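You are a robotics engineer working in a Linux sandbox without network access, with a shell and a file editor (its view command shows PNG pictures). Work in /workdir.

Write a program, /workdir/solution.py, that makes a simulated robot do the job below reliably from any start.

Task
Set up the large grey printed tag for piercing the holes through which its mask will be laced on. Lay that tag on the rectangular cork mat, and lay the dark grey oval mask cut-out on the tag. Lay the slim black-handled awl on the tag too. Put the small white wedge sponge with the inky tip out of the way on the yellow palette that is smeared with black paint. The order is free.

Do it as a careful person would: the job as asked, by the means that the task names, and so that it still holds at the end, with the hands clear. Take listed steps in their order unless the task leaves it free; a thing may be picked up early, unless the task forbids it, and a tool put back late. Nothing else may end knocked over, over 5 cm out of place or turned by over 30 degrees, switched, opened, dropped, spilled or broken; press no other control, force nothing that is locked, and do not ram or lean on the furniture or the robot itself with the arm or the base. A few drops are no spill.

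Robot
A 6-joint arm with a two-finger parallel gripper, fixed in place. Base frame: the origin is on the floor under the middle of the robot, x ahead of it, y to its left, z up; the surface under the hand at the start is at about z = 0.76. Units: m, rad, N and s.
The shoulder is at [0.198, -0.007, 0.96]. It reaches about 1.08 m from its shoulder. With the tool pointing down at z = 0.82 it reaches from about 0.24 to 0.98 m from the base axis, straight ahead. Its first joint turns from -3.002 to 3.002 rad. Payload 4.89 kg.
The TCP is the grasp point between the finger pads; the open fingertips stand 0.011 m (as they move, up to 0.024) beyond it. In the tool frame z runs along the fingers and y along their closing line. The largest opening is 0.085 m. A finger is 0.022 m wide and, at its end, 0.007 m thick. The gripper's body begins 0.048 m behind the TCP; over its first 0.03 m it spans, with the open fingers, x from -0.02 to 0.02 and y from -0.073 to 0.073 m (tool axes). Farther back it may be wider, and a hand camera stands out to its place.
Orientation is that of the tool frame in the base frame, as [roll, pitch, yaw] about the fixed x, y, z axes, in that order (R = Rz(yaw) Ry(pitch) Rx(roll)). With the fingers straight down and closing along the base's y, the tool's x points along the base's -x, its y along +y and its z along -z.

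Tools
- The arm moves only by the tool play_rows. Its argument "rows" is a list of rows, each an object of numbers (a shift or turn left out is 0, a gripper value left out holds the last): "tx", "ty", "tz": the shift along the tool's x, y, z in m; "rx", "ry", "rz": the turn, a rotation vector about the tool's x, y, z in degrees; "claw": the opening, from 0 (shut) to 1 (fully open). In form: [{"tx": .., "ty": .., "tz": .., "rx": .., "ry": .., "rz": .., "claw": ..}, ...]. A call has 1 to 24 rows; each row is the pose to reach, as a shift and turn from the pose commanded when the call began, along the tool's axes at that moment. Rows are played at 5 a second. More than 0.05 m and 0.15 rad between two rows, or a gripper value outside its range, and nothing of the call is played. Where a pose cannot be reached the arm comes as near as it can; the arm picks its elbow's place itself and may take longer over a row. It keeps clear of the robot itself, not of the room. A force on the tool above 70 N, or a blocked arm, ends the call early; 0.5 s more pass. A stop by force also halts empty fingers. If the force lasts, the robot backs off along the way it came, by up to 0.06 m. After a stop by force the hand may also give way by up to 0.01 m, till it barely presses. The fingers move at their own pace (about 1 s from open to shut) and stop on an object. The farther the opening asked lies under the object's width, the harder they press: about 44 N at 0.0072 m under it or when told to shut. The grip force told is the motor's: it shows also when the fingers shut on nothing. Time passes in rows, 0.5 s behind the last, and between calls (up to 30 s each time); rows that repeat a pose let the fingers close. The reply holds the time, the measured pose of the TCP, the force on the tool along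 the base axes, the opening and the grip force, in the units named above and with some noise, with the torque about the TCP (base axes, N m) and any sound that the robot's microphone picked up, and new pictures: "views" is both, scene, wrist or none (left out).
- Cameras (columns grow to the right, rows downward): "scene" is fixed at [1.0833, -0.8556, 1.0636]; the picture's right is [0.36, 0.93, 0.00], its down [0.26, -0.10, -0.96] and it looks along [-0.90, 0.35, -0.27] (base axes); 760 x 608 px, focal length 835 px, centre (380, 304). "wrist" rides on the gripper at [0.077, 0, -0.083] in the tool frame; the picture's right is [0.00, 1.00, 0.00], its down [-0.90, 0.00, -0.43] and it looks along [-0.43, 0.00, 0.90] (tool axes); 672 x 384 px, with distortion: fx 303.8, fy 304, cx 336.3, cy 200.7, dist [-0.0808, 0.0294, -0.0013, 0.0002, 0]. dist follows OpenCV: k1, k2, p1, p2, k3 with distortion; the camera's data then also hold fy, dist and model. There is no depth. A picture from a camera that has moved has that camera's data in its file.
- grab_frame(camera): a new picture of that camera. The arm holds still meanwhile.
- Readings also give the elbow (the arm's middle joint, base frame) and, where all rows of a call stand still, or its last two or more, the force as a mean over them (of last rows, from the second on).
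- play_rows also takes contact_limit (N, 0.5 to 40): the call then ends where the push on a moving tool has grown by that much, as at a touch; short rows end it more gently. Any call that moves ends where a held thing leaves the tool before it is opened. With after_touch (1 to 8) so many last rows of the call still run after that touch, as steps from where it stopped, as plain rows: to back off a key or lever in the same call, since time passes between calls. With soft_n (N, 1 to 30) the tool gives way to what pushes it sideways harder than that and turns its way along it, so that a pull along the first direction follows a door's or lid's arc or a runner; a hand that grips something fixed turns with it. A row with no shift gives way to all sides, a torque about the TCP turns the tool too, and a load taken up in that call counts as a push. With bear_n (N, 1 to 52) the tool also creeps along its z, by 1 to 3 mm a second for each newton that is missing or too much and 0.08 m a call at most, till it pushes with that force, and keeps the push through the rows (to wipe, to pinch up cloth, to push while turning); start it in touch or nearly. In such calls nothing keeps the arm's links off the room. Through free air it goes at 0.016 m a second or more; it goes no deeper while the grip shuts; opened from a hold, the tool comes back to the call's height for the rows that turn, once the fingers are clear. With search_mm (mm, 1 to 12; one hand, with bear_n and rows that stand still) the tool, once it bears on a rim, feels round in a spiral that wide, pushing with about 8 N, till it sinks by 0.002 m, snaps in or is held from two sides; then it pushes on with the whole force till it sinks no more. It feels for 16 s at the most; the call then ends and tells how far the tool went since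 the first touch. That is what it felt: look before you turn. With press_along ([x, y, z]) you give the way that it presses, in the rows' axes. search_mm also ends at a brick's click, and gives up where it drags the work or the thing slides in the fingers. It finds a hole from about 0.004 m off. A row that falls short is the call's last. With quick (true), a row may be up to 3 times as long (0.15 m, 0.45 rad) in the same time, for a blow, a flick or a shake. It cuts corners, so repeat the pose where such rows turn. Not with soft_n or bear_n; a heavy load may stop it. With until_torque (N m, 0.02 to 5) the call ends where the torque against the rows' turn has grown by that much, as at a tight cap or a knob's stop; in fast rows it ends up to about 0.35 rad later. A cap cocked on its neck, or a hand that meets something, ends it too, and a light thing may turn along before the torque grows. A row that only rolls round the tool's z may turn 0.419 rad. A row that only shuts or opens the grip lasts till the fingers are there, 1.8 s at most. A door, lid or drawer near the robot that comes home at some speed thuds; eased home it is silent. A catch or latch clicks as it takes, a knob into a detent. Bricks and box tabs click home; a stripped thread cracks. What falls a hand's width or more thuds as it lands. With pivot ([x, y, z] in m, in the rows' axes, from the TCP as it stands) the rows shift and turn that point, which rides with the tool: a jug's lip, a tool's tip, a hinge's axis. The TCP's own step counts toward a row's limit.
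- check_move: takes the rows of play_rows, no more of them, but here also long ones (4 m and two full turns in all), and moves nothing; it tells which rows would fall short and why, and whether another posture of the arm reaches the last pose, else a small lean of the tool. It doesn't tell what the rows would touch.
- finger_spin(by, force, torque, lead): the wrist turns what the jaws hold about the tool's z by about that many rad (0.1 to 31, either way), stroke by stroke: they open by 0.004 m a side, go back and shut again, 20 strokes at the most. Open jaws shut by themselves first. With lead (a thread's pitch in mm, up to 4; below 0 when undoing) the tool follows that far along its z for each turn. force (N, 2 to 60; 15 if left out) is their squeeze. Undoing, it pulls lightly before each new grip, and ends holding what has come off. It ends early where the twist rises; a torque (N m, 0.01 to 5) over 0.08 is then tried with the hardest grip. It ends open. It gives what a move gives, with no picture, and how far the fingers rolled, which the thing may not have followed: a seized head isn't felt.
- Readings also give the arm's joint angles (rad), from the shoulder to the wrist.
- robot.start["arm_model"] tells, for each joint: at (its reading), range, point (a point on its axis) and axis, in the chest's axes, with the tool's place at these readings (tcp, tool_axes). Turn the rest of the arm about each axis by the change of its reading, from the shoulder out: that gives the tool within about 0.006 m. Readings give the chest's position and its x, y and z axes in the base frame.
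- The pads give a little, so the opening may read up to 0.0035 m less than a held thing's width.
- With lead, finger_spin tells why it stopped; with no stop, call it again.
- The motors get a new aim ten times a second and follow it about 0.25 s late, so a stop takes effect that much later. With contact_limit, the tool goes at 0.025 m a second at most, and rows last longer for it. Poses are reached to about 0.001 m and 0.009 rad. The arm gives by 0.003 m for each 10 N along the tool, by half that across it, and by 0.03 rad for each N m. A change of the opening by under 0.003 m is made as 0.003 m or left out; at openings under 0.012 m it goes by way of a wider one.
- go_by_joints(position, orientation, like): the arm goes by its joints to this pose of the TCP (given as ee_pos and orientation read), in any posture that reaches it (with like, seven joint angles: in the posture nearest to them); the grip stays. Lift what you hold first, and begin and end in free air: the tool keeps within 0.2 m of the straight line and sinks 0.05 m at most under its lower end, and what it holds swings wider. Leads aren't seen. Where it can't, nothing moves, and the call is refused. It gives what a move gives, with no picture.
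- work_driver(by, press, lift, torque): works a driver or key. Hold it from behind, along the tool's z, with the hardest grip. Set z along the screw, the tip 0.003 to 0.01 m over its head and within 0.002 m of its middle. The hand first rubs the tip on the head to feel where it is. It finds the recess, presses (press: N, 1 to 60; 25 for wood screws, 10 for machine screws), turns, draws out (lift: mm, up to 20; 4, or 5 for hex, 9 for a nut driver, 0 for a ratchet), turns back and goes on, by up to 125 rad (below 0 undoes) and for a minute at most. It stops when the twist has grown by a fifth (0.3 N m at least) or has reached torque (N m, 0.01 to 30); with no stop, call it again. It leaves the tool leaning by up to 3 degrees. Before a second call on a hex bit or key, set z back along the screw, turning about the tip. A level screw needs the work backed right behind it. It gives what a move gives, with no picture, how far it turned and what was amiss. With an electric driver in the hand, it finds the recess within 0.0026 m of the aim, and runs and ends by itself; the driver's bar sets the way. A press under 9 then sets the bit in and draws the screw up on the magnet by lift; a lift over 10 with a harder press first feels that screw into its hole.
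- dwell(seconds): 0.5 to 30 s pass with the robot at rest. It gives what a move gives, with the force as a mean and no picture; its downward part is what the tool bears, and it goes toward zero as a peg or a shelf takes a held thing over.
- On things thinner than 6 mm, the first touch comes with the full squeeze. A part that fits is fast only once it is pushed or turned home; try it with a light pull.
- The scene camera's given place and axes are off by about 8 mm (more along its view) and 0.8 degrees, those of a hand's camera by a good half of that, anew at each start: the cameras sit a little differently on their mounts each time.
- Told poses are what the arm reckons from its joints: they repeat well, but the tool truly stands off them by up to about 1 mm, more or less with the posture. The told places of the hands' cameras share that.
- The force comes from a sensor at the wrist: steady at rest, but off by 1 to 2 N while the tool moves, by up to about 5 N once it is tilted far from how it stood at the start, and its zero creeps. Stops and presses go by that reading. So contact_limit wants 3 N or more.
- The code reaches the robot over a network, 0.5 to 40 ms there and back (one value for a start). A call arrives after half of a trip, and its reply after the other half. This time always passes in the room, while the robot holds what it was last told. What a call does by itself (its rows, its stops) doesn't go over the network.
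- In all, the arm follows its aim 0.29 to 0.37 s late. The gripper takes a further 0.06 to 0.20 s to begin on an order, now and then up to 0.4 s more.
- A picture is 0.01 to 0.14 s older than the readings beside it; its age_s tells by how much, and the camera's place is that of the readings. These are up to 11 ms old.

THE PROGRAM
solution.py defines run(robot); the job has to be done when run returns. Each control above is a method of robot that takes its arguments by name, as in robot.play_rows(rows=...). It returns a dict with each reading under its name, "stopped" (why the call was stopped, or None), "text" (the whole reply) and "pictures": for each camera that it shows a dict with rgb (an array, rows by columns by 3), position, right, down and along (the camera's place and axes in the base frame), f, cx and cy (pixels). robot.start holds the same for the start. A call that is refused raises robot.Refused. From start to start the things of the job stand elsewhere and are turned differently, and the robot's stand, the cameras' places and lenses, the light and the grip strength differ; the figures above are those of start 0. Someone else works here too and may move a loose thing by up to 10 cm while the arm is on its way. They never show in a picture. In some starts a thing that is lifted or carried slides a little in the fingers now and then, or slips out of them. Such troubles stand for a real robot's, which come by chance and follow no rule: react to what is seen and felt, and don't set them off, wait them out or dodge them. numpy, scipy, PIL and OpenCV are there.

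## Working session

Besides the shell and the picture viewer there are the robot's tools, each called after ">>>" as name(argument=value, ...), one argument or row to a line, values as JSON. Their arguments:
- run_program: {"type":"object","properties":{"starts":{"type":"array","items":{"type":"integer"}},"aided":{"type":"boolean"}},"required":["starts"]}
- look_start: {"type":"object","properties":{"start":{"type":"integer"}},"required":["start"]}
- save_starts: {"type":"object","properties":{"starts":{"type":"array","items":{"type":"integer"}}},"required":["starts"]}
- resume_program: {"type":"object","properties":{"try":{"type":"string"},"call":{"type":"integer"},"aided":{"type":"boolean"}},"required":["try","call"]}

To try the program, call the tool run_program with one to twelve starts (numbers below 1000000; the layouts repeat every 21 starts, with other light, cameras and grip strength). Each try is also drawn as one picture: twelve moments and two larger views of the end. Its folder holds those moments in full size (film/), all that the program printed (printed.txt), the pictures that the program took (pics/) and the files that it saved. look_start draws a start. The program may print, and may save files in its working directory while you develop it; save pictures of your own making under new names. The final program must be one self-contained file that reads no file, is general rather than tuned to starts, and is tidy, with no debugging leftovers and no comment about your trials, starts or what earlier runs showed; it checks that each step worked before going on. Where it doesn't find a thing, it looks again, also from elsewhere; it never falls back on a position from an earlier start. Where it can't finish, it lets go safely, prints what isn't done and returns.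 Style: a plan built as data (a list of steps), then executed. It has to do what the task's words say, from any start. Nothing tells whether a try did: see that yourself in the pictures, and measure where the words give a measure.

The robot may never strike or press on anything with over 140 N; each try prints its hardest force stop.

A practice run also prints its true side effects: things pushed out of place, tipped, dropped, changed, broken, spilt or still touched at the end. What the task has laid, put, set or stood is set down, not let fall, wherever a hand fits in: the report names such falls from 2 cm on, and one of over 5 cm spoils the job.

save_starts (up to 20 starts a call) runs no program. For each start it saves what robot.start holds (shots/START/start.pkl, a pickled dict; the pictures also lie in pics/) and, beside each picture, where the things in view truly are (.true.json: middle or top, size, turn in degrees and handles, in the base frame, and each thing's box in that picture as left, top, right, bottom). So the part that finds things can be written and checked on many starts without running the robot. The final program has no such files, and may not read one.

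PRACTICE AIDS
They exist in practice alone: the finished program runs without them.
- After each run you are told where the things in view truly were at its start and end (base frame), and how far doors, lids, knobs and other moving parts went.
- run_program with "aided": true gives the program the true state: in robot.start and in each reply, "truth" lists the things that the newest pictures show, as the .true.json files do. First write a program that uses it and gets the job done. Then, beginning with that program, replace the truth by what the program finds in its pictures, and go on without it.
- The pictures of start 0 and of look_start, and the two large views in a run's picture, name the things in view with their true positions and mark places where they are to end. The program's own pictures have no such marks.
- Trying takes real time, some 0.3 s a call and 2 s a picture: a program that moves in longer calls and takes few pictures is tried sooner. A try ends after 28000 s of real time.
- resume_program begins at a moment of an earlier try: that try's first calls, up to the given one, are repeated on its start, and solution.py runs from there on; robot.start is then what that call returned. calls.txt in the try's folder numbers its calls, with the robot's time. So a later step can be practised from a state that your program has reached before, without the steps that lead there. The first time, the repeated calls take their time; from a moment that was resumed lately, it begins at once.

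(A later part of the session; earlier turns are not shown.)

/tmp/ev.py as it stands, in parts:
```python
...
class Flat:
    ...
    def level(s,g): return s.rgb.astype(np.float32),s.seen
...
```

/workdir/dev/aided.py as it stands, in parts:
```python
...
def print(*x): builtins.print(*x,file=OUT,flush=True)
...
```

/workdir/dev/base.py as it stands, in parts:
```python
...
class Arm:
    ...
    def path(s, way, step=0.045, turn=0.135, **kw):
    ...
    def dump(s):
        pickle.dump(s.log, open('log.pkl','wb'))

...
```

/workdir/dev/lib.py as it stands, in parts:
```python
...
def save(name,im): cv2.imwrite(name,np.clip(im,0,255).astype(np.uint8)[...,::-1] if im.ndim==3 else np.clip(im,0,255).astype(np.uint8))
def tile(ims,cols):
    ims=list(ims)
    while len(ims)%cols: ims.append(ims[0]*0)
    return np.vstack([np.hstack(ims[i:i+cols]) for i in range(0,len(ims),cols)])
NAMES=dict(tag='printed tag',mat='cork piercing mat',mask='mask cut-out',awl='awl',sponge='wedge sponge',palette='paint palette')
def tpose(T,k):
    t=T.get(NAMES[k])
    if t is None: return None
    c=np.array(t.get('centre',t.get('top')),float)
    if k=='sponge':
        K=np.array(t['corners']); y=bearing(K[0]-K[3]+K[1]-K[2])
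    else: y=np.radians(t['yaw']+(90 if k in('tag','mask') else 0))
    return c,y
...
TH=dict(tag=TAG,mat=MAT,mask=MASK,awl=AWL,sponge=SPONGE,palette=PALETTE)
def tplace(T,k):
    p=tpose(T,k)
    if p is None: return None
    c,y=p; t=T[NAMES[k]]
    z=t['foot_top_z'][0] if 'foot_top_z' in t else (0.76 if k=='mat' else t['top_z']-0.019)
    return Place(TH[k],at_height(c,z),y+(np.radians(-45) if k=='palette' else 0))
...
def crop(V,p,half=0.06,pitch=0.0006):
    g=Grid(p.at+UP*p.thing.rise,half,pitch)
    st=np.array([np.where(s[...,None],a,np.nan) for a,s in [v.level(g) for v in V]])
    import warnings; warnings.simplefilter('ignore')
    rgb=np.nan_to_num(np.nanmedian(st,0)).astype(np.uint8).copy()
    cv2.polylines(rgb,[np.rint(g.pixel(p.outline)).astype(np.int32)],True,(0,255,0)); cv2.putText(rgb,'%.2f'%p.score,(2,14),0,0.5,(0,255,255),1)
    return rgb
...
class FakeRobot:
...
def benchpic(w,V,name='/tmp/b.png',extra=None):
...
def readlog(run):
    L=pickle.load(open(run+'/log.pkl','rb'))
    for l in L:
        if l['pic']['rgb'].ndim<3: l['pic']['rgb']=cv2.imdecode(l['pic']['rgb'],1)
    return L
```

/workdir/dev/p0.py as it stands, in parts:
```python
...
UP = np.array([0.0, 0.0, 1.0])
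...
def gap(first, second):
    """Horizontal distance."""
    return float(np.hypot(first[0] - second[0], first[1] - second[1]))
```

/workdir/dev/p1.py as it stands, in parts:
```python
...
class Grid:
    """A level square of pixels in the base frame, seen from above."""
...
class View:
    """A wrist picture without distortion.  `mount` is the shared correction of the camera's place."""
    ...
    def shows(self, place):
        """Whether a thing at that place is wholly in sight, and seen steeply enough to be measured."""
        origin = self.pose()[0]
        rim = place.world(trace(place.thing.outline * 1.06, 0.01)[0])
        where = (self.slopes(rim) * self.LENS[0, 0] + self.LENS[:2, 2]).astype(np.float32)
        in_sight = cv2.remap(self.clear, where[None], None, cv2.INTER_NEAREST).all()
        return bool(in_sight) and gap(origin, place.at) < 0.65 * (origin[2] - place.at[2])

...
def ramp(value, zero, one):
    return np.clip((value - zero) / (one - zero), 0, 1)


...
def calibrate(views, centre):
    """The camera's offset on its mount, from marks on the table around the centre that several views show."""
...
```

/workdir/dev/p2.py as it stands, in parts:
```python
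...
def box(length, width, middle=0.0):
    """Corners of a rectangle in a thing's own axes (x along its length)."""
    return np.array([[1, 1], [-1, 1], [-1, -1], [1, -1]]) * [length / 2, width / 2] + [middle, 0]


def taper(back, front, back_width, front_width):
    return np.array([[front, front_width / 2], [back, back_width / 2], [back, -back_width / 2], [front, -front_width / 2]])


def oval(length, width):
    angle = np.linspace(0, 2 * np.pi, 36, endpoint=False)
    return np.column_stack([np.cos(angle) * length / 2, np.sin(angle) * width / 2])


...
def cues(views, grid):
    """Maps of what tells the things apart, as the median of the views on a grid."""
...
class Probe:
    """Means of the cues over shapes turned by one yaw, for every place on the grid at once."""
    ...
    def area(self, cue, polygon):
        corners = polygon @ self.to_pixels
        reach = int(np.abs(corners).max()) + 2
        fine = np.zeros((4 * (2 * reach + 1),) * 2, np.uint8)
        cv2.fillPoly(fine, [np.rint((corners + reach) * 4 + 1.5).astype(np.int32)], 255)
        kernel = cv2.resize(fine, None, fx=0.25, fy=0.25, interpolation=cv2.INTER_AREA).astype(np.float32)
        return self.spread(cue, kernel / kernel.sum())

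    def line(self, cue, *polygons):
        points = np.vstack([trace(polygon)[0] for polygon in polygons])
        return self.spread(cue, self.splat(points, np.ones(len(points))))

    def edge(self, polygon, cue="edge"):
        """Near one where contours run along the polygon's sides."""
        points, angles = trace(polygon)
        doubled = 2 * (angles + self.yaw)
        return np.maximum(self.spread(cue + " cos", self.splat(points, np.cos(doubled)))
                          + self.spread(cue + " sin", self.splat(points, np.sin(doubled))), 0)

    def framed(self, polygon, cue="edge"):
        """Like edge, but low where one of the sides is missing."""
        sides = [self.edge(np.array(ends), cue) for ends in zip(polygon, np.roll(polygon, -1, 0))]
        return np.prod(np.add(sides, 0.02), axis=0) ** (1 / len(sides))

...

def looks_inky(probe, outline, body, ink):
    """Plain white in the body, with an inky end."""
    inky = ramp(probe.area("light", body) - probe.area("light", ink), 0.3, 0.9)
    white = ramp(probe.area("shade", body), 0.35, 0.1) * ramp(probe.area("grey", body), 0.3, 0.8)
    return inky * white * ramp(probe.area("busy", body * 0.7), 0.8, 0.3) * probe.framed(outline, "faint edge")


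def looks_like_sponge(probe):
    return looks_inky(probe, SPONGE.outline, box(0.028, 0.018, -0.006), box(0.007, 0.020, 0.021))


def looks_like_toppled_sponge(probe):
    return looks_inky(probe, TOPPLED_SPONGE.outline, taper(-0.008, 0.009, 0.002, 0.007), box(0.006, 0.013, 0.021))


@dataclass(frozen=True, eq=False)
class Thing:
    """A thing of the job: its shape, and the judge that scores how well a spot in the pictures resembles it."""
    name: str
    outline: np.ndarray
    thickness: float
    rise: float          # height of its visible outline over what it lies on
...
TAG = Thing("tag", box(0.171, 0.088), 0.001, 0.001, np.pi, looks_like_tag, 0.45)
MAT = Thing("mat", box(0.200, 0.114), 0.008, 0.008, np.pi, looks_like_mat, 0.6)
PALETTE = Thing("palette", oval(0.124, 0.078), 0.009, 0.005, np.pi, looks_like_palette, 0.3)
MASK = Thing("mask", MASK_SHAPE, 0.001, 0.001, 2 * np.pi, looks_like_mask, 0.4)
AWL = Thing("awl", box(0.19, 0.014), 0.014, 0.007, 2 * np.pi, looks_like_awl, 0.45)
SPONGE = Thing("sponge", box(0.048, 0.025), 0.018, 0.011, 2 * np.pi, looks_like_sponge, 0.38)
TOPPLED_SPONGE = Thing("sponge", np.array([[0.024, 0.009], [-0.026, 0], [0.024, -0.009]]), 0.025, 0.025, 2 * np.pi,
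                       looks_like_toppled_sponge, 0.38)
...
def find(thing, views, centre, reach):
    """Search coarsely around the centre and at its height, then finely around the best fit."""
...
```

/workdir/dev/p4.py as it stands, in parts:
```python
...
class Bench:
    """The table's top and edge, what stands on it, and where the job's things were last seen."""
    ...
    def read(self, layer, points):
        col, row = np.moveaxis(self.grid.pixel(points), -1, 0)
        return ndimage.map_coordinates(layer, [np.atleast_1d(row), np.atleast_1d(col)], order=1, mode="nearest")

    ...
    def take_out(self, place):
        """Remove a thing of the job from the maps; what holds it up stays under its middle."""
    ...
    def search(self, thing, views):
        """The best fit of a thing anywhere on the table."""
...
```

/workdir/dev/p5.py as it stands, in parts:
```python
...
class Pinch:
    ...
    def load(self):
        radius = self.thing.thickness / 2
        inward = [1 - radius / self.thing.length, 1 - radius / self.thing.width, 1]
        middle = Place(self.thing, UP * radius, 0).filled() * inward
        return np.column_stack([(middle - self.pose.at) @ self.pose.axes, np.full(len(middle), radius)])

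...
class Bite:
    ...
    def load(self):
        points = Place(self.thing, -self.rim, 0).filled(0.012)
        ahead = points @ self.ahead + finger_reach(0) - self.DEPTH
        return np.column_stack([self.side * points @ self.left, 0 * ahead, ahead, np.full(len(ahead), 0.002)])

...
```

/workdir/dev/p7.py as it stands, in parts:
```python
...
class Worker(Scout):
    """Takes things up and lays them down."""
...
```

```bash
cd /workdir; cat > /tmp/judges.py <<'E'
BODY,INK=box(0.028, 0.018, -0.006), box(0.007, 0.020, 0.021)
def core(p,a=0.6,b=0.2):
    inky = ramp(p.area("light", BODY) - p.area("light", INK), 0.3, 0.9)
    white = ramp(p.area("shade", BODY), a, b) * ramp(p.area("grey", BODY), 0.3, 0.8)
    return inky * white * ramp(p.area("busy", BODY * 0.7), 0.8, 0.3)
def alone(p): return ramp(p.line("dark", box(0.030,0.044,0.022)),0.3,0.1)
def side(p): return np.maximum(*[p.edge(np.array([[-0.022,y],[0.014,y]]),"faint edge") for y in (-0.0125,0.0125)])
def fade(p): return ramp(p.area("light",box(0.003,0.018,0.0185))-p.area("light",box(0.003,0.018,0.0235)),0.0,0.4)
def tip(p): return p.framed(box(0.009,0.025,0.0215))
def E(p): return p.edge(SPONGE.outline,"faint edge")
J=dict(t4=lambda p: core(p)*alone(p)*ramp(tip(p),0.15,0.45)*E(p)*1.25,
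       t5=lambda p: core(p)*alone(p)*ramp(tip(p),0.15,0.45)*E(p)*1.25*fade(p),
       t6=lambda p: core(p)*alone(p)*ramp(tip(p),0.15,0.45)*(0.6*E(p)+0.4*side(p))*fade(p))
E
time (python3 /tmp/ev.py s 173 173x1.15 185 185x1.25 170x1.2 155 > /tmp/e0.txt & python3 /tmp/ev.py s 160 164 171x1.2 139x1.3 110 161x1.3 > /tmp/e1.txt; wait); cat /tmp/e0.txt /tmp/e1.txt; (python3 /tmp/ev.py l 173 173x1.15 160 161x1.3 > /tmp/e0.txt & python3 /tmp/ev.py l 185x1.25 170x1.3 139x1.3 171x1.3 163x1.3 > /tmp/e1.txt; wait); cat /tmp/e0.txt /tmp/e1.txt | grep -v pal
```

```text
173            t4 0.45 0.20 0.20 [ 0.63 -0.37] | t5 0.34 0.17 0.20 [ 0.63 -0.37] | t6 0.38 0.28 0.19 [ 0.63 -0.37]
173x1.15       t4 0.26 0.26 0.15 [ 0.63 -0.37] | t5 0.19 0.25 0.15 [ 0.63 -0.37] | t6 0.26 0.32 0.15 [ 0.63 -0.37]
185            t4 0.49 0.29 0.05 [ 0.4  -0.46] | t5 0.49 0.23 0.05 [ 0.16 -0.47] | t6 0.45 0.41 0.06 [ 0.16 -0.48]
185x1.25       t4 0.24 0.36 0.07 [ 0.4  -0.46] | t5 0.20 0.31 0.03 [ 0.16 -0.47] | t6 0.24 0.48 0.05 [ 0.16 -0.47]
170x1.2        t4 0.34 0.29 0.08 [ 0.3 -0.5] | t5 0.25 0.20 0.05 [ 0.31 -0.5 ] | t6 0.33 0.35 0.06 [ 0.3  -0.47]
155            t4 0.57 0.18 0.09 [ 0.26 -0.71] | t5 0.35 0.08 0.02 [ 0.65 -0.32] | t6 0.33 0.17 0.03 [ 0.65 -0.32]
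160            t4 0.69 0.21 0.12 [ 0.64 -0.32] | t5 0.55 0.20 0.02 [ 0.19 -1.  ] | t6 0.55 0.35 0.04 [ 0.3  -0.53]
164            t4 0.37 0.26 0.06 [ 0.16 -0.47] | t5 0.27 0.08 0.06 [ 0.16 -0.47] | t6 0.25 0.16 0.08 [ 0.16 -0.48]
171x1.2        t4 0.36 0.33 0.03 [ 0.58 -0.32] | t5 0.26 0.26 0.02 [ 0.58 -0.38] | t6 0.32 0.43 0.04 [ 0.24 -0.74]
139x1.3        t4 0.22 0.16 0.13 [ 0.7  -0.37] | t5 0.20 0.14 0.13 [ 0.7  -0.37] | t6 0.26 0.21 0.13 [ 0.7  -0.37]
110            t4 0.69 0.28 0.06 [ 0.08 -0.55] | t5 0.69 0.17 0.02 [ 0.12 -0.62] | t6 0.65 0.31 0.03 [ 0.14 -0.64]
161x1.3        t4 0.27 0.33 0.08 [ 0.18 -0.81] | t5 0.22 0.13 0.04 [ 0.18 -0.81] | t6 0.28 0.16 0.04 [ 0.16 -0.54]
173 0 tab      t4 0.27 0.15 0.04 [ 0.32 -0.64] | t5 0.27 0.11 0.03 [ 0.12 -0.53] | t6 0.28 0.16 0.03 [ 0.15 -0.6 ]
173 1 tab      t4 0.40 0.31 0.04 [ 0.14 -0.64] | t5 0.35 0.23 0.03 [ 0.12 -0.63] | t6 0.47 0.34 0.06 [ 0.14 -0.64]
173 2 tab      t4 0.50 0.30 0.11 [ 0.12 -0.62] | t5 0.47 0.26 0.05 [ 0.12 -0.62] | t6 0.55 0.39 0.03 [ 0.12 -0.51]
173 3 tab      t4 0.60 0.34 0.12 [ 0.12 -0.62] | t5 0.53 0.21 0.10 [ 0.11 -0.62] | t6 0.56 0.23 0.05 [ 0.11 -0.62]
173 4 tab      t4 0.48 0.33 0.11 [ 0.11 -0.62] | t5 0.44 0.23 0.11 [ 0.11 -0.62] | t6 0.42 0.25 0.05 [ 0.11 -0.62]
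173 5 tab      t4 0.26 0.09 0.04 [ 0.12 -0.62] | t5 0.26 0.08 0.02 [ 0.13 -0.53] | t6 0.27 0.07 0.01 [ 0.13 -0.53]
173 6 tab      t4 0.32 0.31 0.02 [ 0.25 -0.69] | t5 0.32 0.25 0.01 [ 0.12 -0.52] | t6 0.30 0.35 0.01 [ 0.25 -0.69]
173x1.15 0 tab t4 0.18 0.15 0.06 [ 0.13 -0.53] | t5 0.18 0.09 0.04 [ 0.13 -0.53] | t6 0.23 0.14 0.04 [ 0.13 -0.53]
173x1.15 1 tab t4 0.35 0.36 0.05 [ 0.16 -0.61] | t5 0.32 0.25 0.04 [ 0.12 -0.63] | t6 0.43 0.38 0.04 [ 0.14 -0.64]
173x1.15 2 tab t4 0.40 0.40 0.13 [ 0.12 -0.62] | t5 0.35 0.34 0.06 [ 0.12 -0.62] | t6 0.47 0.43 0.05 [ 0.22 -0.7 ]
173x1.15 3 tab t4 0.35 0.31 0.13 [ 0.12 -0.62] | t5 0.33 0.16 0.11 [ 0.11 -0.62] | t6 0.37 0.17 0.06 [ 0.11 -0.62]
173x1.15 4 tab t4 0.29 0.16 0.08 [ 0.11 -0.62] | t5 0.24 0.09 0.08 [ 0.11 -0.62] | t6 0.26 0.04 0.04 [ 0.11 -0.62]
173x1.15 5 tab t4 0.20 0.11 0.04 [ 0.12 -0.62] | t5 0.20 0.11 0.03 [ 0.13 -0.53] | t6 0.22 0.10 0.01 [ 0.13 -0.53]
173x1.15 6 tab t4 0.28 0.35 0.02 [ 0.12 -0.52] | t5 0.14 0.30 0.02 [ 0.13 -0.53] | t6 0.09 0.38 0.01 [ 0.13 -0.53]
160 0 tab      t4 0.22 0.11 0.03 [ 0.16 -0.57] | t5 0.20 0.09 0.03 [ 0.23 -0.5 ] | t6 0.21 0.14 0.04 [ 0.23 -0.5 ]
161x1.3 0 tab  t4 0.50 0.40 0.04 [ 0.16 -0.53] | t5 0.46 0.38 0.04 [ 0.19 -0.52] | t6 0.56 0.49 0.04 [ 0.16 -0.53]
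185x1.25 0 tab t4 0.31 0.39 0.08 [ 0.17 -0.51] | t5 0.31 0.19 0.04 [ 0.17 -0.5 ] | t6 0.39 0.26 0.03 [ 0.2  -0.47]
185x1.25 1 tab t4 0.28 0.41 0.08 [ 0.17 -0.51] | t5 0.28 0.21 0.05 [ 0.16 -0.5 ] | t6 0.36 0.28 0.03 [ 0.16 -0.5 ]
185x1.25 2 tab t4 0.38 0.38 0.05 [ 0.17 -0.5 ] | t5 0.38 0.11 0.04 [ 0.2  -0.47] | t6 0.48 0.15 0.06 [ 0.2  -0.48]
185x1.25 3 tab t4 0.26 0.15 0.02 [ 0.23 -0.68] | t5 0.22 0.10 0.01 [ 0.12 -0.63] | t6 0.29 0.14 0.01 [ 0.11 -0.63]
170x1.3 0 tab  t4 0.19 0.19 0.13 [ 0.3 -0.5] | t5 0.19 0.12 0.12 [ 0.3 -0.5] | t6 0.23 0.16 0.09 [ 0.3 -0.5]
170x1.3 1 tab  t4 0.22 0.18 0.12 [ 0.3 -0.5] | t5 0.22 0.13 0.09 [ 0.3 -0.5] | t6 0.25 0.18 0.08 [ 0.3 -0.5]
170x1.3 2 tab  t4 0.31 0.24 0.13 [ 0.3 -0.5] | t5 0.31 0.14 0.08 [ 0.31 -0.5 ] | t6 0.31 0.17 0.08 [ 0.31 -0.5 ]
170x1.3 3 tab  t4 0.41 0.34 0.02 [ 0.19 -0.64] | t5 0.27 0.26 0.02 [ 0.19 -0.64] | t6 0.34 0.30 0.03 [ 0.19 -0.64]
139x1.3 0 tab  t4 0.38 0.32 0.07 [ 0.26 -0.52] | t5 0.38 0.25 0.06 [ 0.27 -0.52] | t6 0.42 0.26 0.05 [ 0.3  -0.49]
171x1.3 0 tab  t4 0.62 0.35 0.02 [ 0.19 -0.46] | t5 0.47 0.24 0.01 [ 0.2  -0.46] | t6 0.50 0.34 0.01 [ 0.2  -0.46]
171x1.3 1 tab  t4 0.41 0.09 0.05 [ 0.41 -0.43] | t5 0.36 0.05 0.05 [ 0.41 -0.43] | t6 0.39 0.04 0.03 [ 0.41 -0.43]
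163x1.3 0 tab  t4 0.65 0.30 0.05 [ 0.19 -0.47] | t5 0.62 0.27 0.04 [ 0.19 -0.47] | t6 0.65 0.33 0.05 [ 0.19 -0.47]
real	1m0.470s
user	1m59.720s
sys	0m0.247s
```

```bash
cd /workdir; cat > /tmp/a.py <<'E'
exec(open('/workdir/dev/lib.py').read())
ims=[]
for n in ('168','154'):
    run=glob.glob('/workdir/runs/03[68]_start'+n)[0]
    L=readlog(run); m=L[-1]['mount']; k=0
    for i,l in enumerate(L):
        if i<(40 if n=='168' else 20): continue
        TT={x['name']:x for x in l['truth'] or []}
        if 'wedge sponge' not in TT: continue
        t=TT['wedge sponge']; v=View(l['pic'],m,l['opening'])
        g=Grid(np.array(t['centre'])+UP*0.008,0.05,0.0006); rgb,s=v.level(g)
        if s.mean()<0.8: continue
        rgb=rgb.astype(np.uint8).copy()
        cv2.putText(rgb,'%s %d z%.3f'%(n,i,t['centre'][2]),(2,12),0,0.4,(0,255,255),1); ims.append(rgb); k+=1
        if k==1 or k==14: print(t)
        if k>=14: break
save('/tmp/a.png',tile(ims,7))
E
python3 /tmp/a.py; grep -v '^  pic' runs/036_start154/out.txt | sed -n 7,30p | cut -c1-150
```

```text
{'name': 'wedge sponge', 'centre': [0.322, -0.737, 0.782], 'corners': [[0.33, -0.76, 0.771], [0.326, -0.71, 0.792], [0.322, -0.707, 0.79], [0.313, -0.754, 0.778]], 'top_z': 0.795}
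{'name': 'wedge sponge', 'centre': [0.322, -0.737, 0.782], 'corners': [[0.33, -0.76, 0.771], [0.326, -0.71, 0.792], [0.322, -0.707, 0.79], [0.313, -0.754, 0.778]], 'top_z': 0.795}
{'name': 'wedge sponge', 'centre': [0.23, -0.588, 0.767], 'corners': [[0.24, -0.603, 0.762], [0.252, -0.579, 0.764], [0.209, -0.572, 0.765], [0.199, -0.591, 0.761]], 'top_z': 0.779}
{'name': 'wedge sponge', 'centre': [0.267, -0.677, 0.867], 'corners': [[0.265, -0.701, 0.865], [0.291, -0.667, 0.862], [0.278, -0.649, 0.858], [0.249, -0.68, 0.864]], 'top_z': 0.881}
  survey sponge 0.62 [ 0.2251 -0.5875  0.7602] -14 err 5mm
== lay the sponge on the palette  t=69.1
  spot palette 0.70 [ 0.3015 -0.7599  0.7602] 2 err 2mm
  spot sponge 0.78 [ 0.2244 -0.5868  0.7602] -14 err 6mm
plan sponge room 0.0140 cost 0.0057 grip cost 0.0045
confirm sponge 0.43
took sponge 0.016 1.2
TEST drop at 0.51
travel [ 0.308 -0.754  0.824] lift 0.10 aside 0.00 room 0.015
TROUBLE test: the held thing left the tool
travel [ 0.273 -0.809  0.943] lift 0.00 aside 0.00 room 0.026
     [moved call 57] wedge sponge [ 0.23  -0.588  0.767] -> [ 0.267 -0.677  0.867] None None
  spot palette 0.70 [ 0.3023 -0.7607  0.7602] 0 err 2mm
travel [ 0.308 -0.754  0.824] lift 0.00 aside 0.00 room 0.015
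over sponge 0.0148 0.0
TROUBLE the sponge is no longer in the fingers
  spot palette 0.71 [ 0.3015 -0.7599  0.7602] 0 err 2mm
  spot sponge 0.14 [ 0.3979 -0.7263  0.7602] 66 err 140mm
  spot sponge 0.31 [ 0.2607 -0.6985  0.7602] 153 err 22mm
  spot sponge 0.19 [ 0.2987 -0.5707  0.7602] 105 err 111mm
  spot sponge 0.30 [ 0.3074 -0.6108  0.7602] -131 err 78mm
  survey mat 0.93 [ 0.6643 -0.6155  0.7602] 45 err 1mm
  survey palette 0.71 [ 0.3015 -0.7599  0.7602] 0 err 2mm
  survey tag 0.84 [ 0.4191 -0.5175  0.7602] 133 err 1mm
```

View /tmp/a.png

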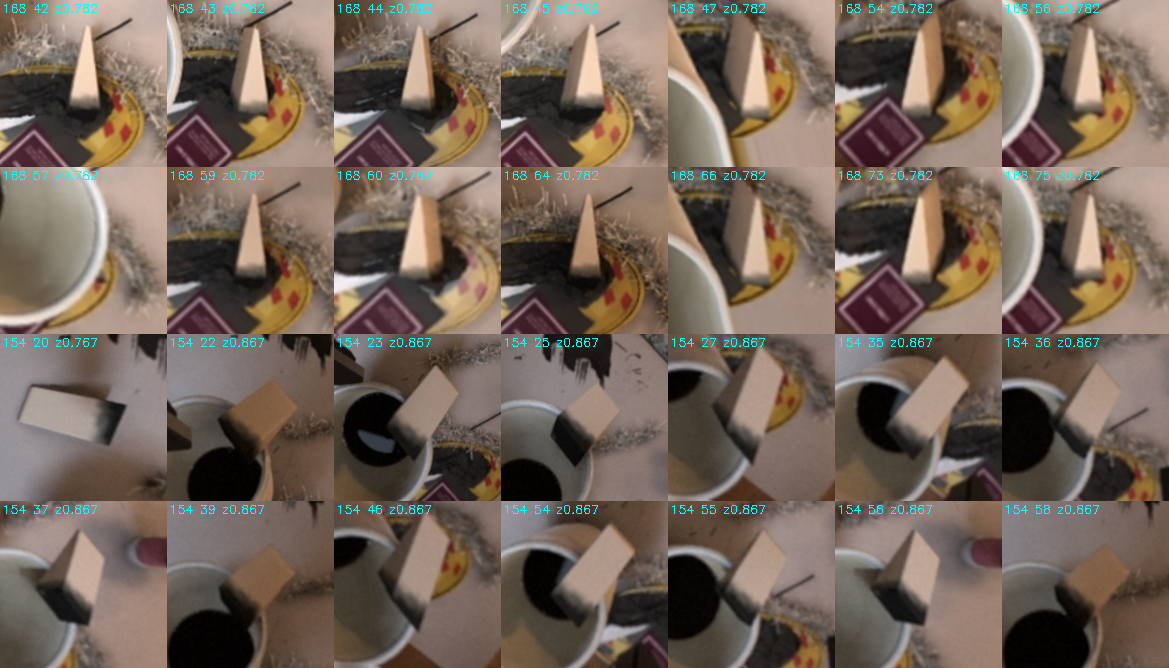

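```bash
cd /workdir; cat > /tmp/judges.py <<'E'
BODY,INK=box(0.028, 0.018, -0.006), box(0.007, 0.020, 0.021)
def core(p,body,ink,a=0.6,b=0.2):
    inky = ramp(p.area("light", body) - p.area("light", ink), 0.3, 0.9)
    white = ramp(p.area("shade", body), a, b) * ramp(p.area("grey", body), 0.3, 0.8)
    return inky * white
TRI=np.array([[0.025, 0.009], [-0.028, 0], [0.025, -0.009]])
TB=np.array([[0.012,0.004],[-0.012,0],[0.012,-0.004]])
def plain(p): return ramp(p.area("busy", BODY * 0.7), 0.8, 0.3)
def alone(p): return ramp(p.line("dark", box(0.030,0.044,0.022)),0.3,0.1)
def fade(p): return ramp(p.area("light",box(0.003,0.018,0.0185))-p.area("light",box(0.003,0.018,0.0235)),0.0,0.4)
def tip(p): return p.framed(box(0.009,0.025,0.0215))
def E(p): return p.edge(SPONGE.outline,"faint edge")
def flat(p): return core(p,BODY,INK)*plain(p)*np.maximum(p.framed(SPONGE.outline,"faint edge"),0.48*np.tanh(5*alone(p)*ramp(tip(p),0.15,0.45)*E(p)*fade(p)))
J=dict(flat=flat,
  top=lambda p: core(p,TB,box(0.005,0.013,0.0225))*p.framed(TRI,"faint edge"),
  top2=lambda p: core(p,TB,box(0.005,0.013,0.0225))*p.framed(TRI,"faint edge")*ramp(p.area("fine power",TB)**.5,0.12,0.06))
E
python3 - <<'E'
import pickle,glob,numpy as np
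D=pickle.load(open(glob.glob('/tmp/sp/*start168.pkl')[0],'rb'))
D['looks']=[(p,o,a,np.radians(-90)) for p,o,a,y in D['looks'][4:12]]
pickle.dump(D,open('/tmp/sp/x_start1680.pkl','wb'))
E
time (python3 /tmp/ev.py s 173 173x1.15 185 185x1.25 170x1.2 155 > /tmp/e0.txt & python3 /tmp/ev.py s 160 164 171x1.2 139x1.3 110 161x1.3 > /tmp/e1.txt; wait); cat /tmp/e0.txt /tmp/e1.txt; (python3 /tmp/ev.py l 173 1680 > /tmp/e0.txt & python3 /tmp/ev.py l 164 172 160 > /tmp/e1.txt; wait); cat /tmp/e0.txt /tmp/e1.txt
```

```text
173            flat 0.42 0.28 0.25 [ 0.07 -0.54] | top 0.20 0.55 0.65 [ 0.06 -0.54] | top2 0.18 0.55 0.00 None
173x1.15       flat 0.30 0.36 0.22 [ 0.53 -0.31] | top 0.19 0.52 0.59 [ 0.06 -0.54] | top2 0.18 0.00 0.00 None
185            flat 0.50 0.34 0.25 [ 0.44 -0.27] | top 0.21 0.43 0.72 [ 0.06 -0.54] | top2 0.20 0.43 0.00 None
185x1.25       flat 0.32 0.41 0.24 [ 0.53 -0.31] | top 0.20 0.46 0.70 [ 0.06 -0.54] | top2 0.18 0.00 0.00 None
170x1.2        flat 0.37 0.33 0.27 [ 0.5  -0.26] | top 0.22 0.51 0.55 [ 0.13 -0.54] | top2 0.20 0.39 0.00 None
155            flat 0.56 0.27 0.26 [ 0.51 -0.25] | top 0.36 0.39 0.67 [ 0.13 -0.54] | top2 0.23 0.39 0.00 None
160            flat 0.54 0.32 0.21 [ 0.65 -0.32] | top 0.23 0.48 0.67 [ 0.6  -0.18] | top2 0.19 0.48 0.00 None
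164            flat 0.53 0.17 0.25 [ 0.44 -0.26] | top 0.22 0.42 0.65 [ 0.62 -0.37] | top2 0.19 0.42 0.00 None
171x1.2        flat 0.37 0.37 0.20 [ 0.53 -0.31] | top 0.21 0.52 0.65 [ 0.06 -0.56] | top2 0.18 0.00 0.00 None
139x1.3        flat 0.32 0.24 0.20 [ 0.67 -0.42] | top 0.21 0.34 0.66 [ 0.22 -0.47] | top2 0.17 0.00 0.00 None
110            flat 0.51 0.28 0.29 [ 0.07 -0.54] | top 0.32 0.38 0.58 [ 0.63 -0.38] | top2 0.19 0.38 0.00 None
161x1.3        flat 0.34 0.24 0.23 [ 0.24 -0.74] | top 0.20 0.60 0.60 [ 0.5  -0.18] | top2 0.17 0.00 0.00 None
173 0 tab      flat 0.46 0.21 0.19 [ 0.14 -0.58] | top 0.24 0.63 0.31 [ 0.26 -0.48] | top2 0.23 0.63 0.00 None
173 1 tab      flat 0.43 0.35 0.25 [ 0.09 -0.56] | top 0.23 0.53 0.38 [ 0.13 -0.55] | top2 0.19 0.53 0.00 None
173 2 tab      flat 0.46 0.37 0.21 [ 0.12 -0.62] | top 0.23 0.51 0.46 [ 0.26 -0.72] | top2 0.22 0.51 0.00 None
173 3 tab      flat 0.45 0.32 0.22 [ 0.12 -0.62] | top 0.23 0.57 0.39 [ 0.3  -0.69] | top2 0.22 0.57 0.00 None
173 4 tab      flat 0.41 0.32 0.19 [ 0.11 -0.62] | top 0.22 0.37 0.41 [ 0.24 -0.73] | top2 0.22 0.37 0.00 None
173 5 tab      flat 0.41 0.23 0.20 [ 0.35 -0.59] | top 0.22 0.33 0.36 [ 0.35 -0.64] | top2 0.21 0.23 0.00 None
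173 6 tab      flat 0.41 0.36 0.22 [ 0.16 -0.71] | top 0.19 0.47 0.45 [ 0.12 -0.54] | top2 0.17 0.00 0.00 None
1680 0 pal     flat 0.00 0.06 0.20 [ 0.46 -0.71] | top 0.61 0.67 0.61 [ 0.24 -0.67] | top2 0.53 0.13 0.00 None
1680 1 pal     flat 0.00 0.07 0.18 [ 0.37 -0.84] | top 0.75 0.39 0.35 [ 0.24 -0.77] | top2 0.72 0.17 0.00 None
1680 2 pal     flat 0.00 0.06 0.20 [ 0.39 -0.64] | top 0.66 0.57 0.48 [ 0.23 -0.73] | top2 0.66 0.57 0.00 None
1680 3 pal     flat 0.00 0.13 0.30 [ 0.36 -0.83] | top 0.51 0.58 0.52 [ 0.26 -0.79] | top2 0.45 0.00 0.00 None
1680 4 pal     flat 0.00 0.07 0.19 [ 0.24 -0.75] | top 0.77 0.33 0.39 [ 0.24 -0.77] | top2 0.44 0.09 0.00 None
1680 5 pal     flat 0.00 0.10 0.19 [ 0.24 -0.71] | top 0.70 0.43 0.43 [ 0.31 -0.67] | top2 0.70 0.34 0.00 None
1680 6 pal     flat 0.00 0.19 0.18 [ 0.32 -0.68] | top 0.75 0.31 0.39 [ 0.25 -0.77] | top2 0.57 0.27 0.00 None
1680 7 pal     flat 0.00 0.13 0.28 [ 0.36 -0.84] | top 0.52 0.58 0.53 [ 0.25 -0.79] | top2 0.47 0.00 0.00 None
164 0 tab      flat 0.66 0.37 0.25 [ 0.24 -0.52] | top 0.23 0.41 0.52 [ 0.28 -0.71] | top2 0.21 0.41 0.00 None
164 1 tab      flat 0.68 0.21 0.29 [ 0.24 -0.52] | top 0.32 0.57 0.42 [ 0.3  -0.67] | top2 0.21 0.57 0.00 None
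164 2 tab      flat 0.73 0.24 0.26 [ 0.24 -0.52] | top 0.33 0.55 0.36 [ 0.11 -0.64] | top2 0.20 0.55 0.00 None
164 3 tab      flat 0.77 0.19 0.26 [ 0.2  -0.46] | top 0.34 0.56 0.33 [ 0.29 -0.62] | top2 0.21 0.56 0.00 None
164 4 tab      flat 0.74 0.18 0.23 [ 0.34 -0.53] | top 0.23 0.53 0.46 [ 0.25 -0.7 ] | top2 0.21 0.53 0.00 None
164 5 tab      flat 0.06 0.71 0.18 [ 0.34 -0.53] | top 0.12 0.53 0.47 [ 0.25 -0.7 ] | top2 0.10 0.53 0.00 None
164 6 pal      flat 0.51 0.32 0.23 [ 0.39 -0.72] | top 0.30 0.46 0.55 [ 0.17 -0.73] | top2 0.20 0.20 0.00 None
164 7 pal      flat 0.65 0.35 0.34 [ 0.37 -0.66] | top 0.21 0.53 0.65 [ 0.18 -0.79] | top2 0.20 0.49 0.00 None
172 0 tab      flat 0.64 0.29 0.17 [ 0.32 -0.69] | top 0.23 0.44 0.44 [ 0.26 -0.7 ] | top2 0.21 0.44 0.00 None
172 1 tab      flat 0.68 0.18 0.17 [ 0.34 -0.54] | top 0.31 0.26 0.30 [ 0.49 -0.38] | top2 0.31 0.20 0.00 None
172 2 pal      flat 0.38 0.21 0.14 [ 0.39 -0.69] | top 0.24 0.45 0.56 [ 0.17 -0.73] | top2 0.17 0.16 0.00 None
172 3 pal      flat 0.62 0.30 0.16 [ 0.39 -0.72] | top 0.22 0.56 0.70 [ 0.18 -0.78] | top2 0.22 0.32 0.00 None
160 0 tab      flat 0.41 0.19 0.35 [ 0.4  -0.65] | top 0.19 0.34 0.44 [ 0.21 -0.65] | top2 0.19 0.27 0.00 None
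160 1 pal      flat 0.58 0.67 0.18 [ 0.28 -0.64] | top 0.25 0.67 0.42 [ 0.29 -0.74] | top2 0.18 0.25 0.00 None
160 2 pal      flat 0.52 0.66 0.17 [ 0.37 -0.62] | top 0.29 0.66 0.53 [ 0.24 -0.73] | top2 0.17 0.23 0.00 None<string>:16: RuntimeWarning: invalid value encountered in sqrt
<string>:16: RuntimeWarning: invalid value encountered in sqrt

real	1m44.133s
user	3m21.907s
sys	0m0.893s
<string>:16: RuntimeWarning: invalid value encountered in sqrt
<string>:16: RuntimeWarning: invalid value encountered in sqrt
```

```bash
cd /workdir; python3 - <<'E'
import re
s=open('dev/p2.py').read()
a=s.index('def taper('); b=s.index('def oval(')
s=s[:a]+s[b:]
a=s.index('def looks_inky('); b=s.index('@dataclass(frozen=True')
s=s[:a]+'''def looks_like_sponge(probe):
    """Plain white with an inky end.  In a glare its outline is lost, and the lone bar of fading ink has to tell."""
    body, ink = box(0.028, 0.018, -0.006), box(0.007, 0.020, 0.021)
    inky = ramp(probe.area("light", body) - probe.area("light", ink), 0.3, 0.9)
    white = ramp(probe.area("shade", body), 0.6, 0.2) * ramp(probe.area("grey", body), 0.3, 0.8)
    plain = ramp(probe.area("busy", body * 0.7), 0.8, 0.3)
    lone = ramp(probe.line("dark", box(0.030, 0.044, 0.022)), 0.3, 0.1)
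    bar = ramp(probe.framed(box(0.009, 0.025, 0.0215)), 0.15, 0.45)
    inner, outer = (probe.area("light", box(0.003, 0.018, along)) for along in (0.0185, 0.0235))
    tip = lone * bar * ramp(inner - outer, 0, 0.4) * probe.edge(SPONGE.outline, "faint edge")
    return inky * white * plain * np.maximum(probe.framed(SPONGE.outline, "faint edge"), 0.48 * np.tanh(5 * tip))


'''+s[b:]
a=s.index('TOPPLED_SPONGE = '); b=s.index('\n\n@dataclass\nclass Place')
s=s[:a]+s[b:]
open('dev/p2.py','w').write(s)
E
sed -n '/^SPONGE = /,/^class Place/p' dev/p2.py
cat > /tmp/b.py <<'E'
exec(open('/workdir/dev/lib.py').read())
for spec in sys.argv[1:]:
    n,_,gain=spec.partition('x'); gain=float(gain or 1)
    run=[r for r in sorted(glob.glob('/workdir/runs/0[34]*_start'+n)) if os.path.exists(r+'/log.pkl')][0]
    L=readlog(run); mount=np.zeros(6); T={}
    for l in L: 
        l['pic']['rgb']=np.clip(l['pic']['rgb']*gain,0,255).astype(np.uint8); l['view']=View(l['pic'],mount,l['opening'])
    V=[l['view'] for l in L if l['tag']=='survey']
    for l in L[:len(V)]:
        for t in l['truth']:
            if not (t['name'] in ('printed tag','paint palette') and 'top' in t): T[t['name']]=t
    w=Worker(FakeRobot(int(n))); w.centre[2]=0.76
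    mount[:]=calibrate(V,w.centre); b=Bench(V,w.centre)
    out='%s dm %.4f clutter %d'%(spec,np.abs(mount-L[-1]['mount']).max(),len(b.clutter))
    for thing in (MAT, PALETTE, TAG, MASK, AWL, SPONGE):
        p=b.search(thing,V); t=tpose(T,thing.name); out+=' | %s %.2f %.0fmm'%(thing.name,p.score,1000*gap(p.at,t[0]))
        if p.score>=0.8*thing.least_score: b.take_out(p); b.places[thing]=p
    print(out,flush=True)
    w.bench=b; benchpic(w,V,'/tmp/b_%s.png'%spec)
    # close looks
    out='   '
    for l in L[len(V):len(V)+24]:
        TT={t['name']:t for t in l['truth'] or [] if not (t['name'] in ('printed tag','paint palette') and 'top' in t)}
        if l['opening']<0.08: continue
        for k in TH:
            try: t=tplace(TT,k)
            except Exception: t=None
            if t and t.at[2]<0.81 and l['view'].shows(t) and gap(l['view'].told_at,t.at)<0.1:
                p=find(TH[k],[l['view']],t.at,0.13); out+=' %s %.2f/%.0f'%(k[:3],p.score,1000*gap(p.at,t.at))
    print(out,flush=True)
E
time (python3 /tmp/b.py 173 173x1.15 155x0.75 > /tmp/e0.txt 2>&1 & python3 /tmp/b.py 185x1.25 170x1.35 > /tmp/e1.txt 2>&1; wait); cat /tmp/e0.txt /tmp/e1.txt
```

```text
SPONGE = Thing("sponge", box(0.048, 0.025), 0.018, 0.011, 2 * np.pi, looks_like_sponge, 0.38)


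@dataclass
class Place:
173 dm 0.0002 clutter 1323 | mat 0.94 2mm | palette 0.54 3mm | tag 0.86 1mm | mask 0.77 2mm | awl 0.70 12mm | sponge 0.46 7mm
    pal 0.75/1 tag 0.84/1 spo 0.46/8 awl 0.59/11 spo 0.49/7 awl 0.29/11 pal 0.73/1 mas 0.85/1 pal 0.40/4
173x1.15 dm 0.0003 clutter 1247 | mat 0.94 1mm | palette 0.59 4mm | tag 0.84 1mm | mask 0.78 1mm | awl 0.49 12mm | sponge 0.40 38mm
    pal 0.73/2 tag 0.82/1 spo 0.44/8 awl 0.38/11 spo 0.42/7 awl 0.23/113 pal 0.73/1 mas 0.86/1 pal 0.46/4
155x0.75 dm 0.0003 clutter 1334 | mat 0.91 1mm | palette 0.35 4mm | tag 0.84 1mm | mask 0.68 1mm | awl 0.82 10mm | sponge 0.58 3mm
    pal 0.63/3 spo 0.74/5 pal 0.67/2 spo 0.56/4 pal 0.26/4 spo 0.76/9 pal 0.59/3 tag 0.86/0 awl 0.82/10 tag 0.85/0 awl 0.86/10 tag 0.85/0 awl 0.79/10 tag 0.82/1 awl 0.79/11
185x1.25 dm 0.0003 clutter 1355 | mat 0.94 2mm | palette 0.69 2mm | tag 0.87 1mm | mask 0.97 1mm | awl 0.71 9mm | sponge 0.42 38mm
    tag 0.85/1 awl 0.56/10 spo 0.47/7 tag 0.81/1 awl 0.49/10 spo 0.46/7 tag 0.83/0 tag 0.72/2 mat 0.88/2 mas 1.00/1 tag 0.73/1 mat 0.83/1 mas 0.92/1 awl 0.56/10 spo 0.47/7 tag 0.72/1 mat 0.83/1 mas 0.92/1 awl 0.18/11 pal 0.75/1 spo 0.44/7
170x1.35 dm 0.0008 clutter 1332 | mat 0.93 2mm | palette 0.54 2mm | tag 0.83 2mm | mask 0.87 1mm | awl 0.68 9mm | sponge 0.40 38mm
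    tag 0.84/2 awl 0.54/10 spo 0.46/8 tag 0.84/1 awl 0.61/10 spo 0.46/8 tag 0.83/1 mas 0.90/1 tag 0.74/1 mat 0.88/2 mas 0.78/1 awl 0.60/10 spo 0.47/8 tag 0.74/1 mat 0.88/1 mas 0.85/1 awl 0.17/12 pal 0.74/1 spo 0.44/8
real	7m48.445s
user	13m54.133s
sys	0m10.255s
```

```bash
cd /workdir; cat > /tmp/c.py <<'E'
exec(open('/workdir/dev/lib.py').read())
ims=[]
for spec in sys.argv[1:]:
    n,_,gain=spec.partition('x'); gain=float(gain or 1)
    run=[r for r in sorted(glob.glob('/workdir/runs/0[34]*_start'+n)) if os.path.exists(r+'/log.pkl')][0]
    L=readlog(run); mount=L[-1]['mount']; k=0
    for i,l in enumerate(L[18:42]):
        l['pic']['rgb']=np.clip(l['pic']['rgb']*gain,0,255).astype(np.uint8); v=View(l['pic'],mount,l['opening'])
        TT={t['name']:t for t in l['truth'] or []}
        if l['opening']<0.08 or 'awl' not in TT: continue
        t=tplace(TT,'awl')
        if v.shows(t) and gap(v.told_at,t.at)<0.1:
            p=find(AWL,[v],t.at,0.02)
            g=Grid(p.at+UP*0.007,0.13,0.0008); pr=Probe(cues([v],g),g.pitch,p.yaw); c=g.size//2
            handle, butt, ferrule = box(0.102, 0.009), box(0.020, 0.008, -0.0655), box(0.004, 0.006, 0.0555)
            f=lambda a:'%.2f'%a[c,c]; black=pr.area('light',handle)
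            print(spec,i+18,'%.2f'%p.score,'dark',f(pr.area('dark',handle)),'butt',f(pr.area('light',butt)-black),'ferr',f(pr.area('light',ferrule)-black),'edge',f(pr.edge(box(0.105,0.014))),'needle',f(pr.edge(box(0.036, 0.002, 0.0765), "faint edge")),'bt',f(pr.edge(box(0.025, 0.012, -0.0655), "faint edge")))
            ims.append(crop([v],p,0.11,0.0008))
save('/tmp/a.png',tile(ims,4))
E
python3 /tmp/c.py 173 173x1.15 185 185x1.25
```

```text
173 29 0.59 dark 0.85 butt 1.17 ferr 1.18 edge 0.89 needle 0.62 bt 0.53
173 30 0.29 dark 0.78 butt 1.15 ferr 0.93 edge 0.91 needle 0.00 bt 0.10
173x1.15 29 0.38 dark 0.78 butt 1.08 ferr 1.08 edge 0.85 needle 0.42 bt 0.36
173x1.15 30 0.21 dark 0.71 butt 0.93 ferr 1.04 edge 0.91 needle 0.00 bt 0.50
185 20 0.71 dark 0.88 butt 1.31 ferr 1.26 edge 0.95 needle 0.84 bt 0.48
185 23 0.68 dark 0.87 butt 1.28 ferr 1.25 edge 0.95 needle 0.81 bt 0.48
185 34 0.71 dark 0.92 butt 1.16 ferr 1.30 edge 0.80 needle 0.83 bt 0.53
185 37 0.43 dark 0.77 butt 1.12 ferr 1.13 edge 0.88 needle 0.53 bt 0.61
185x1.25 20 0.56 dark 0.82 butt 1.20 ferr 1.14 edge 0.89 needle 0.87 bt 0.30
185x1.25 23 0.49 dark 0.80 butt 1.15 ferr 1.18 edge 0.84 needle 0.82 bt 0.33
185x1.25 34 0.56 dark 0.82 butt 1.18 ferr 1.19 edge 0.90 needle 0.84 bt 0.37
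185x1.25 37 0.18 dark 0.75 butt 0.86 ferr 1.01 edge 0.80 needle 0.09 bt 0.22
```

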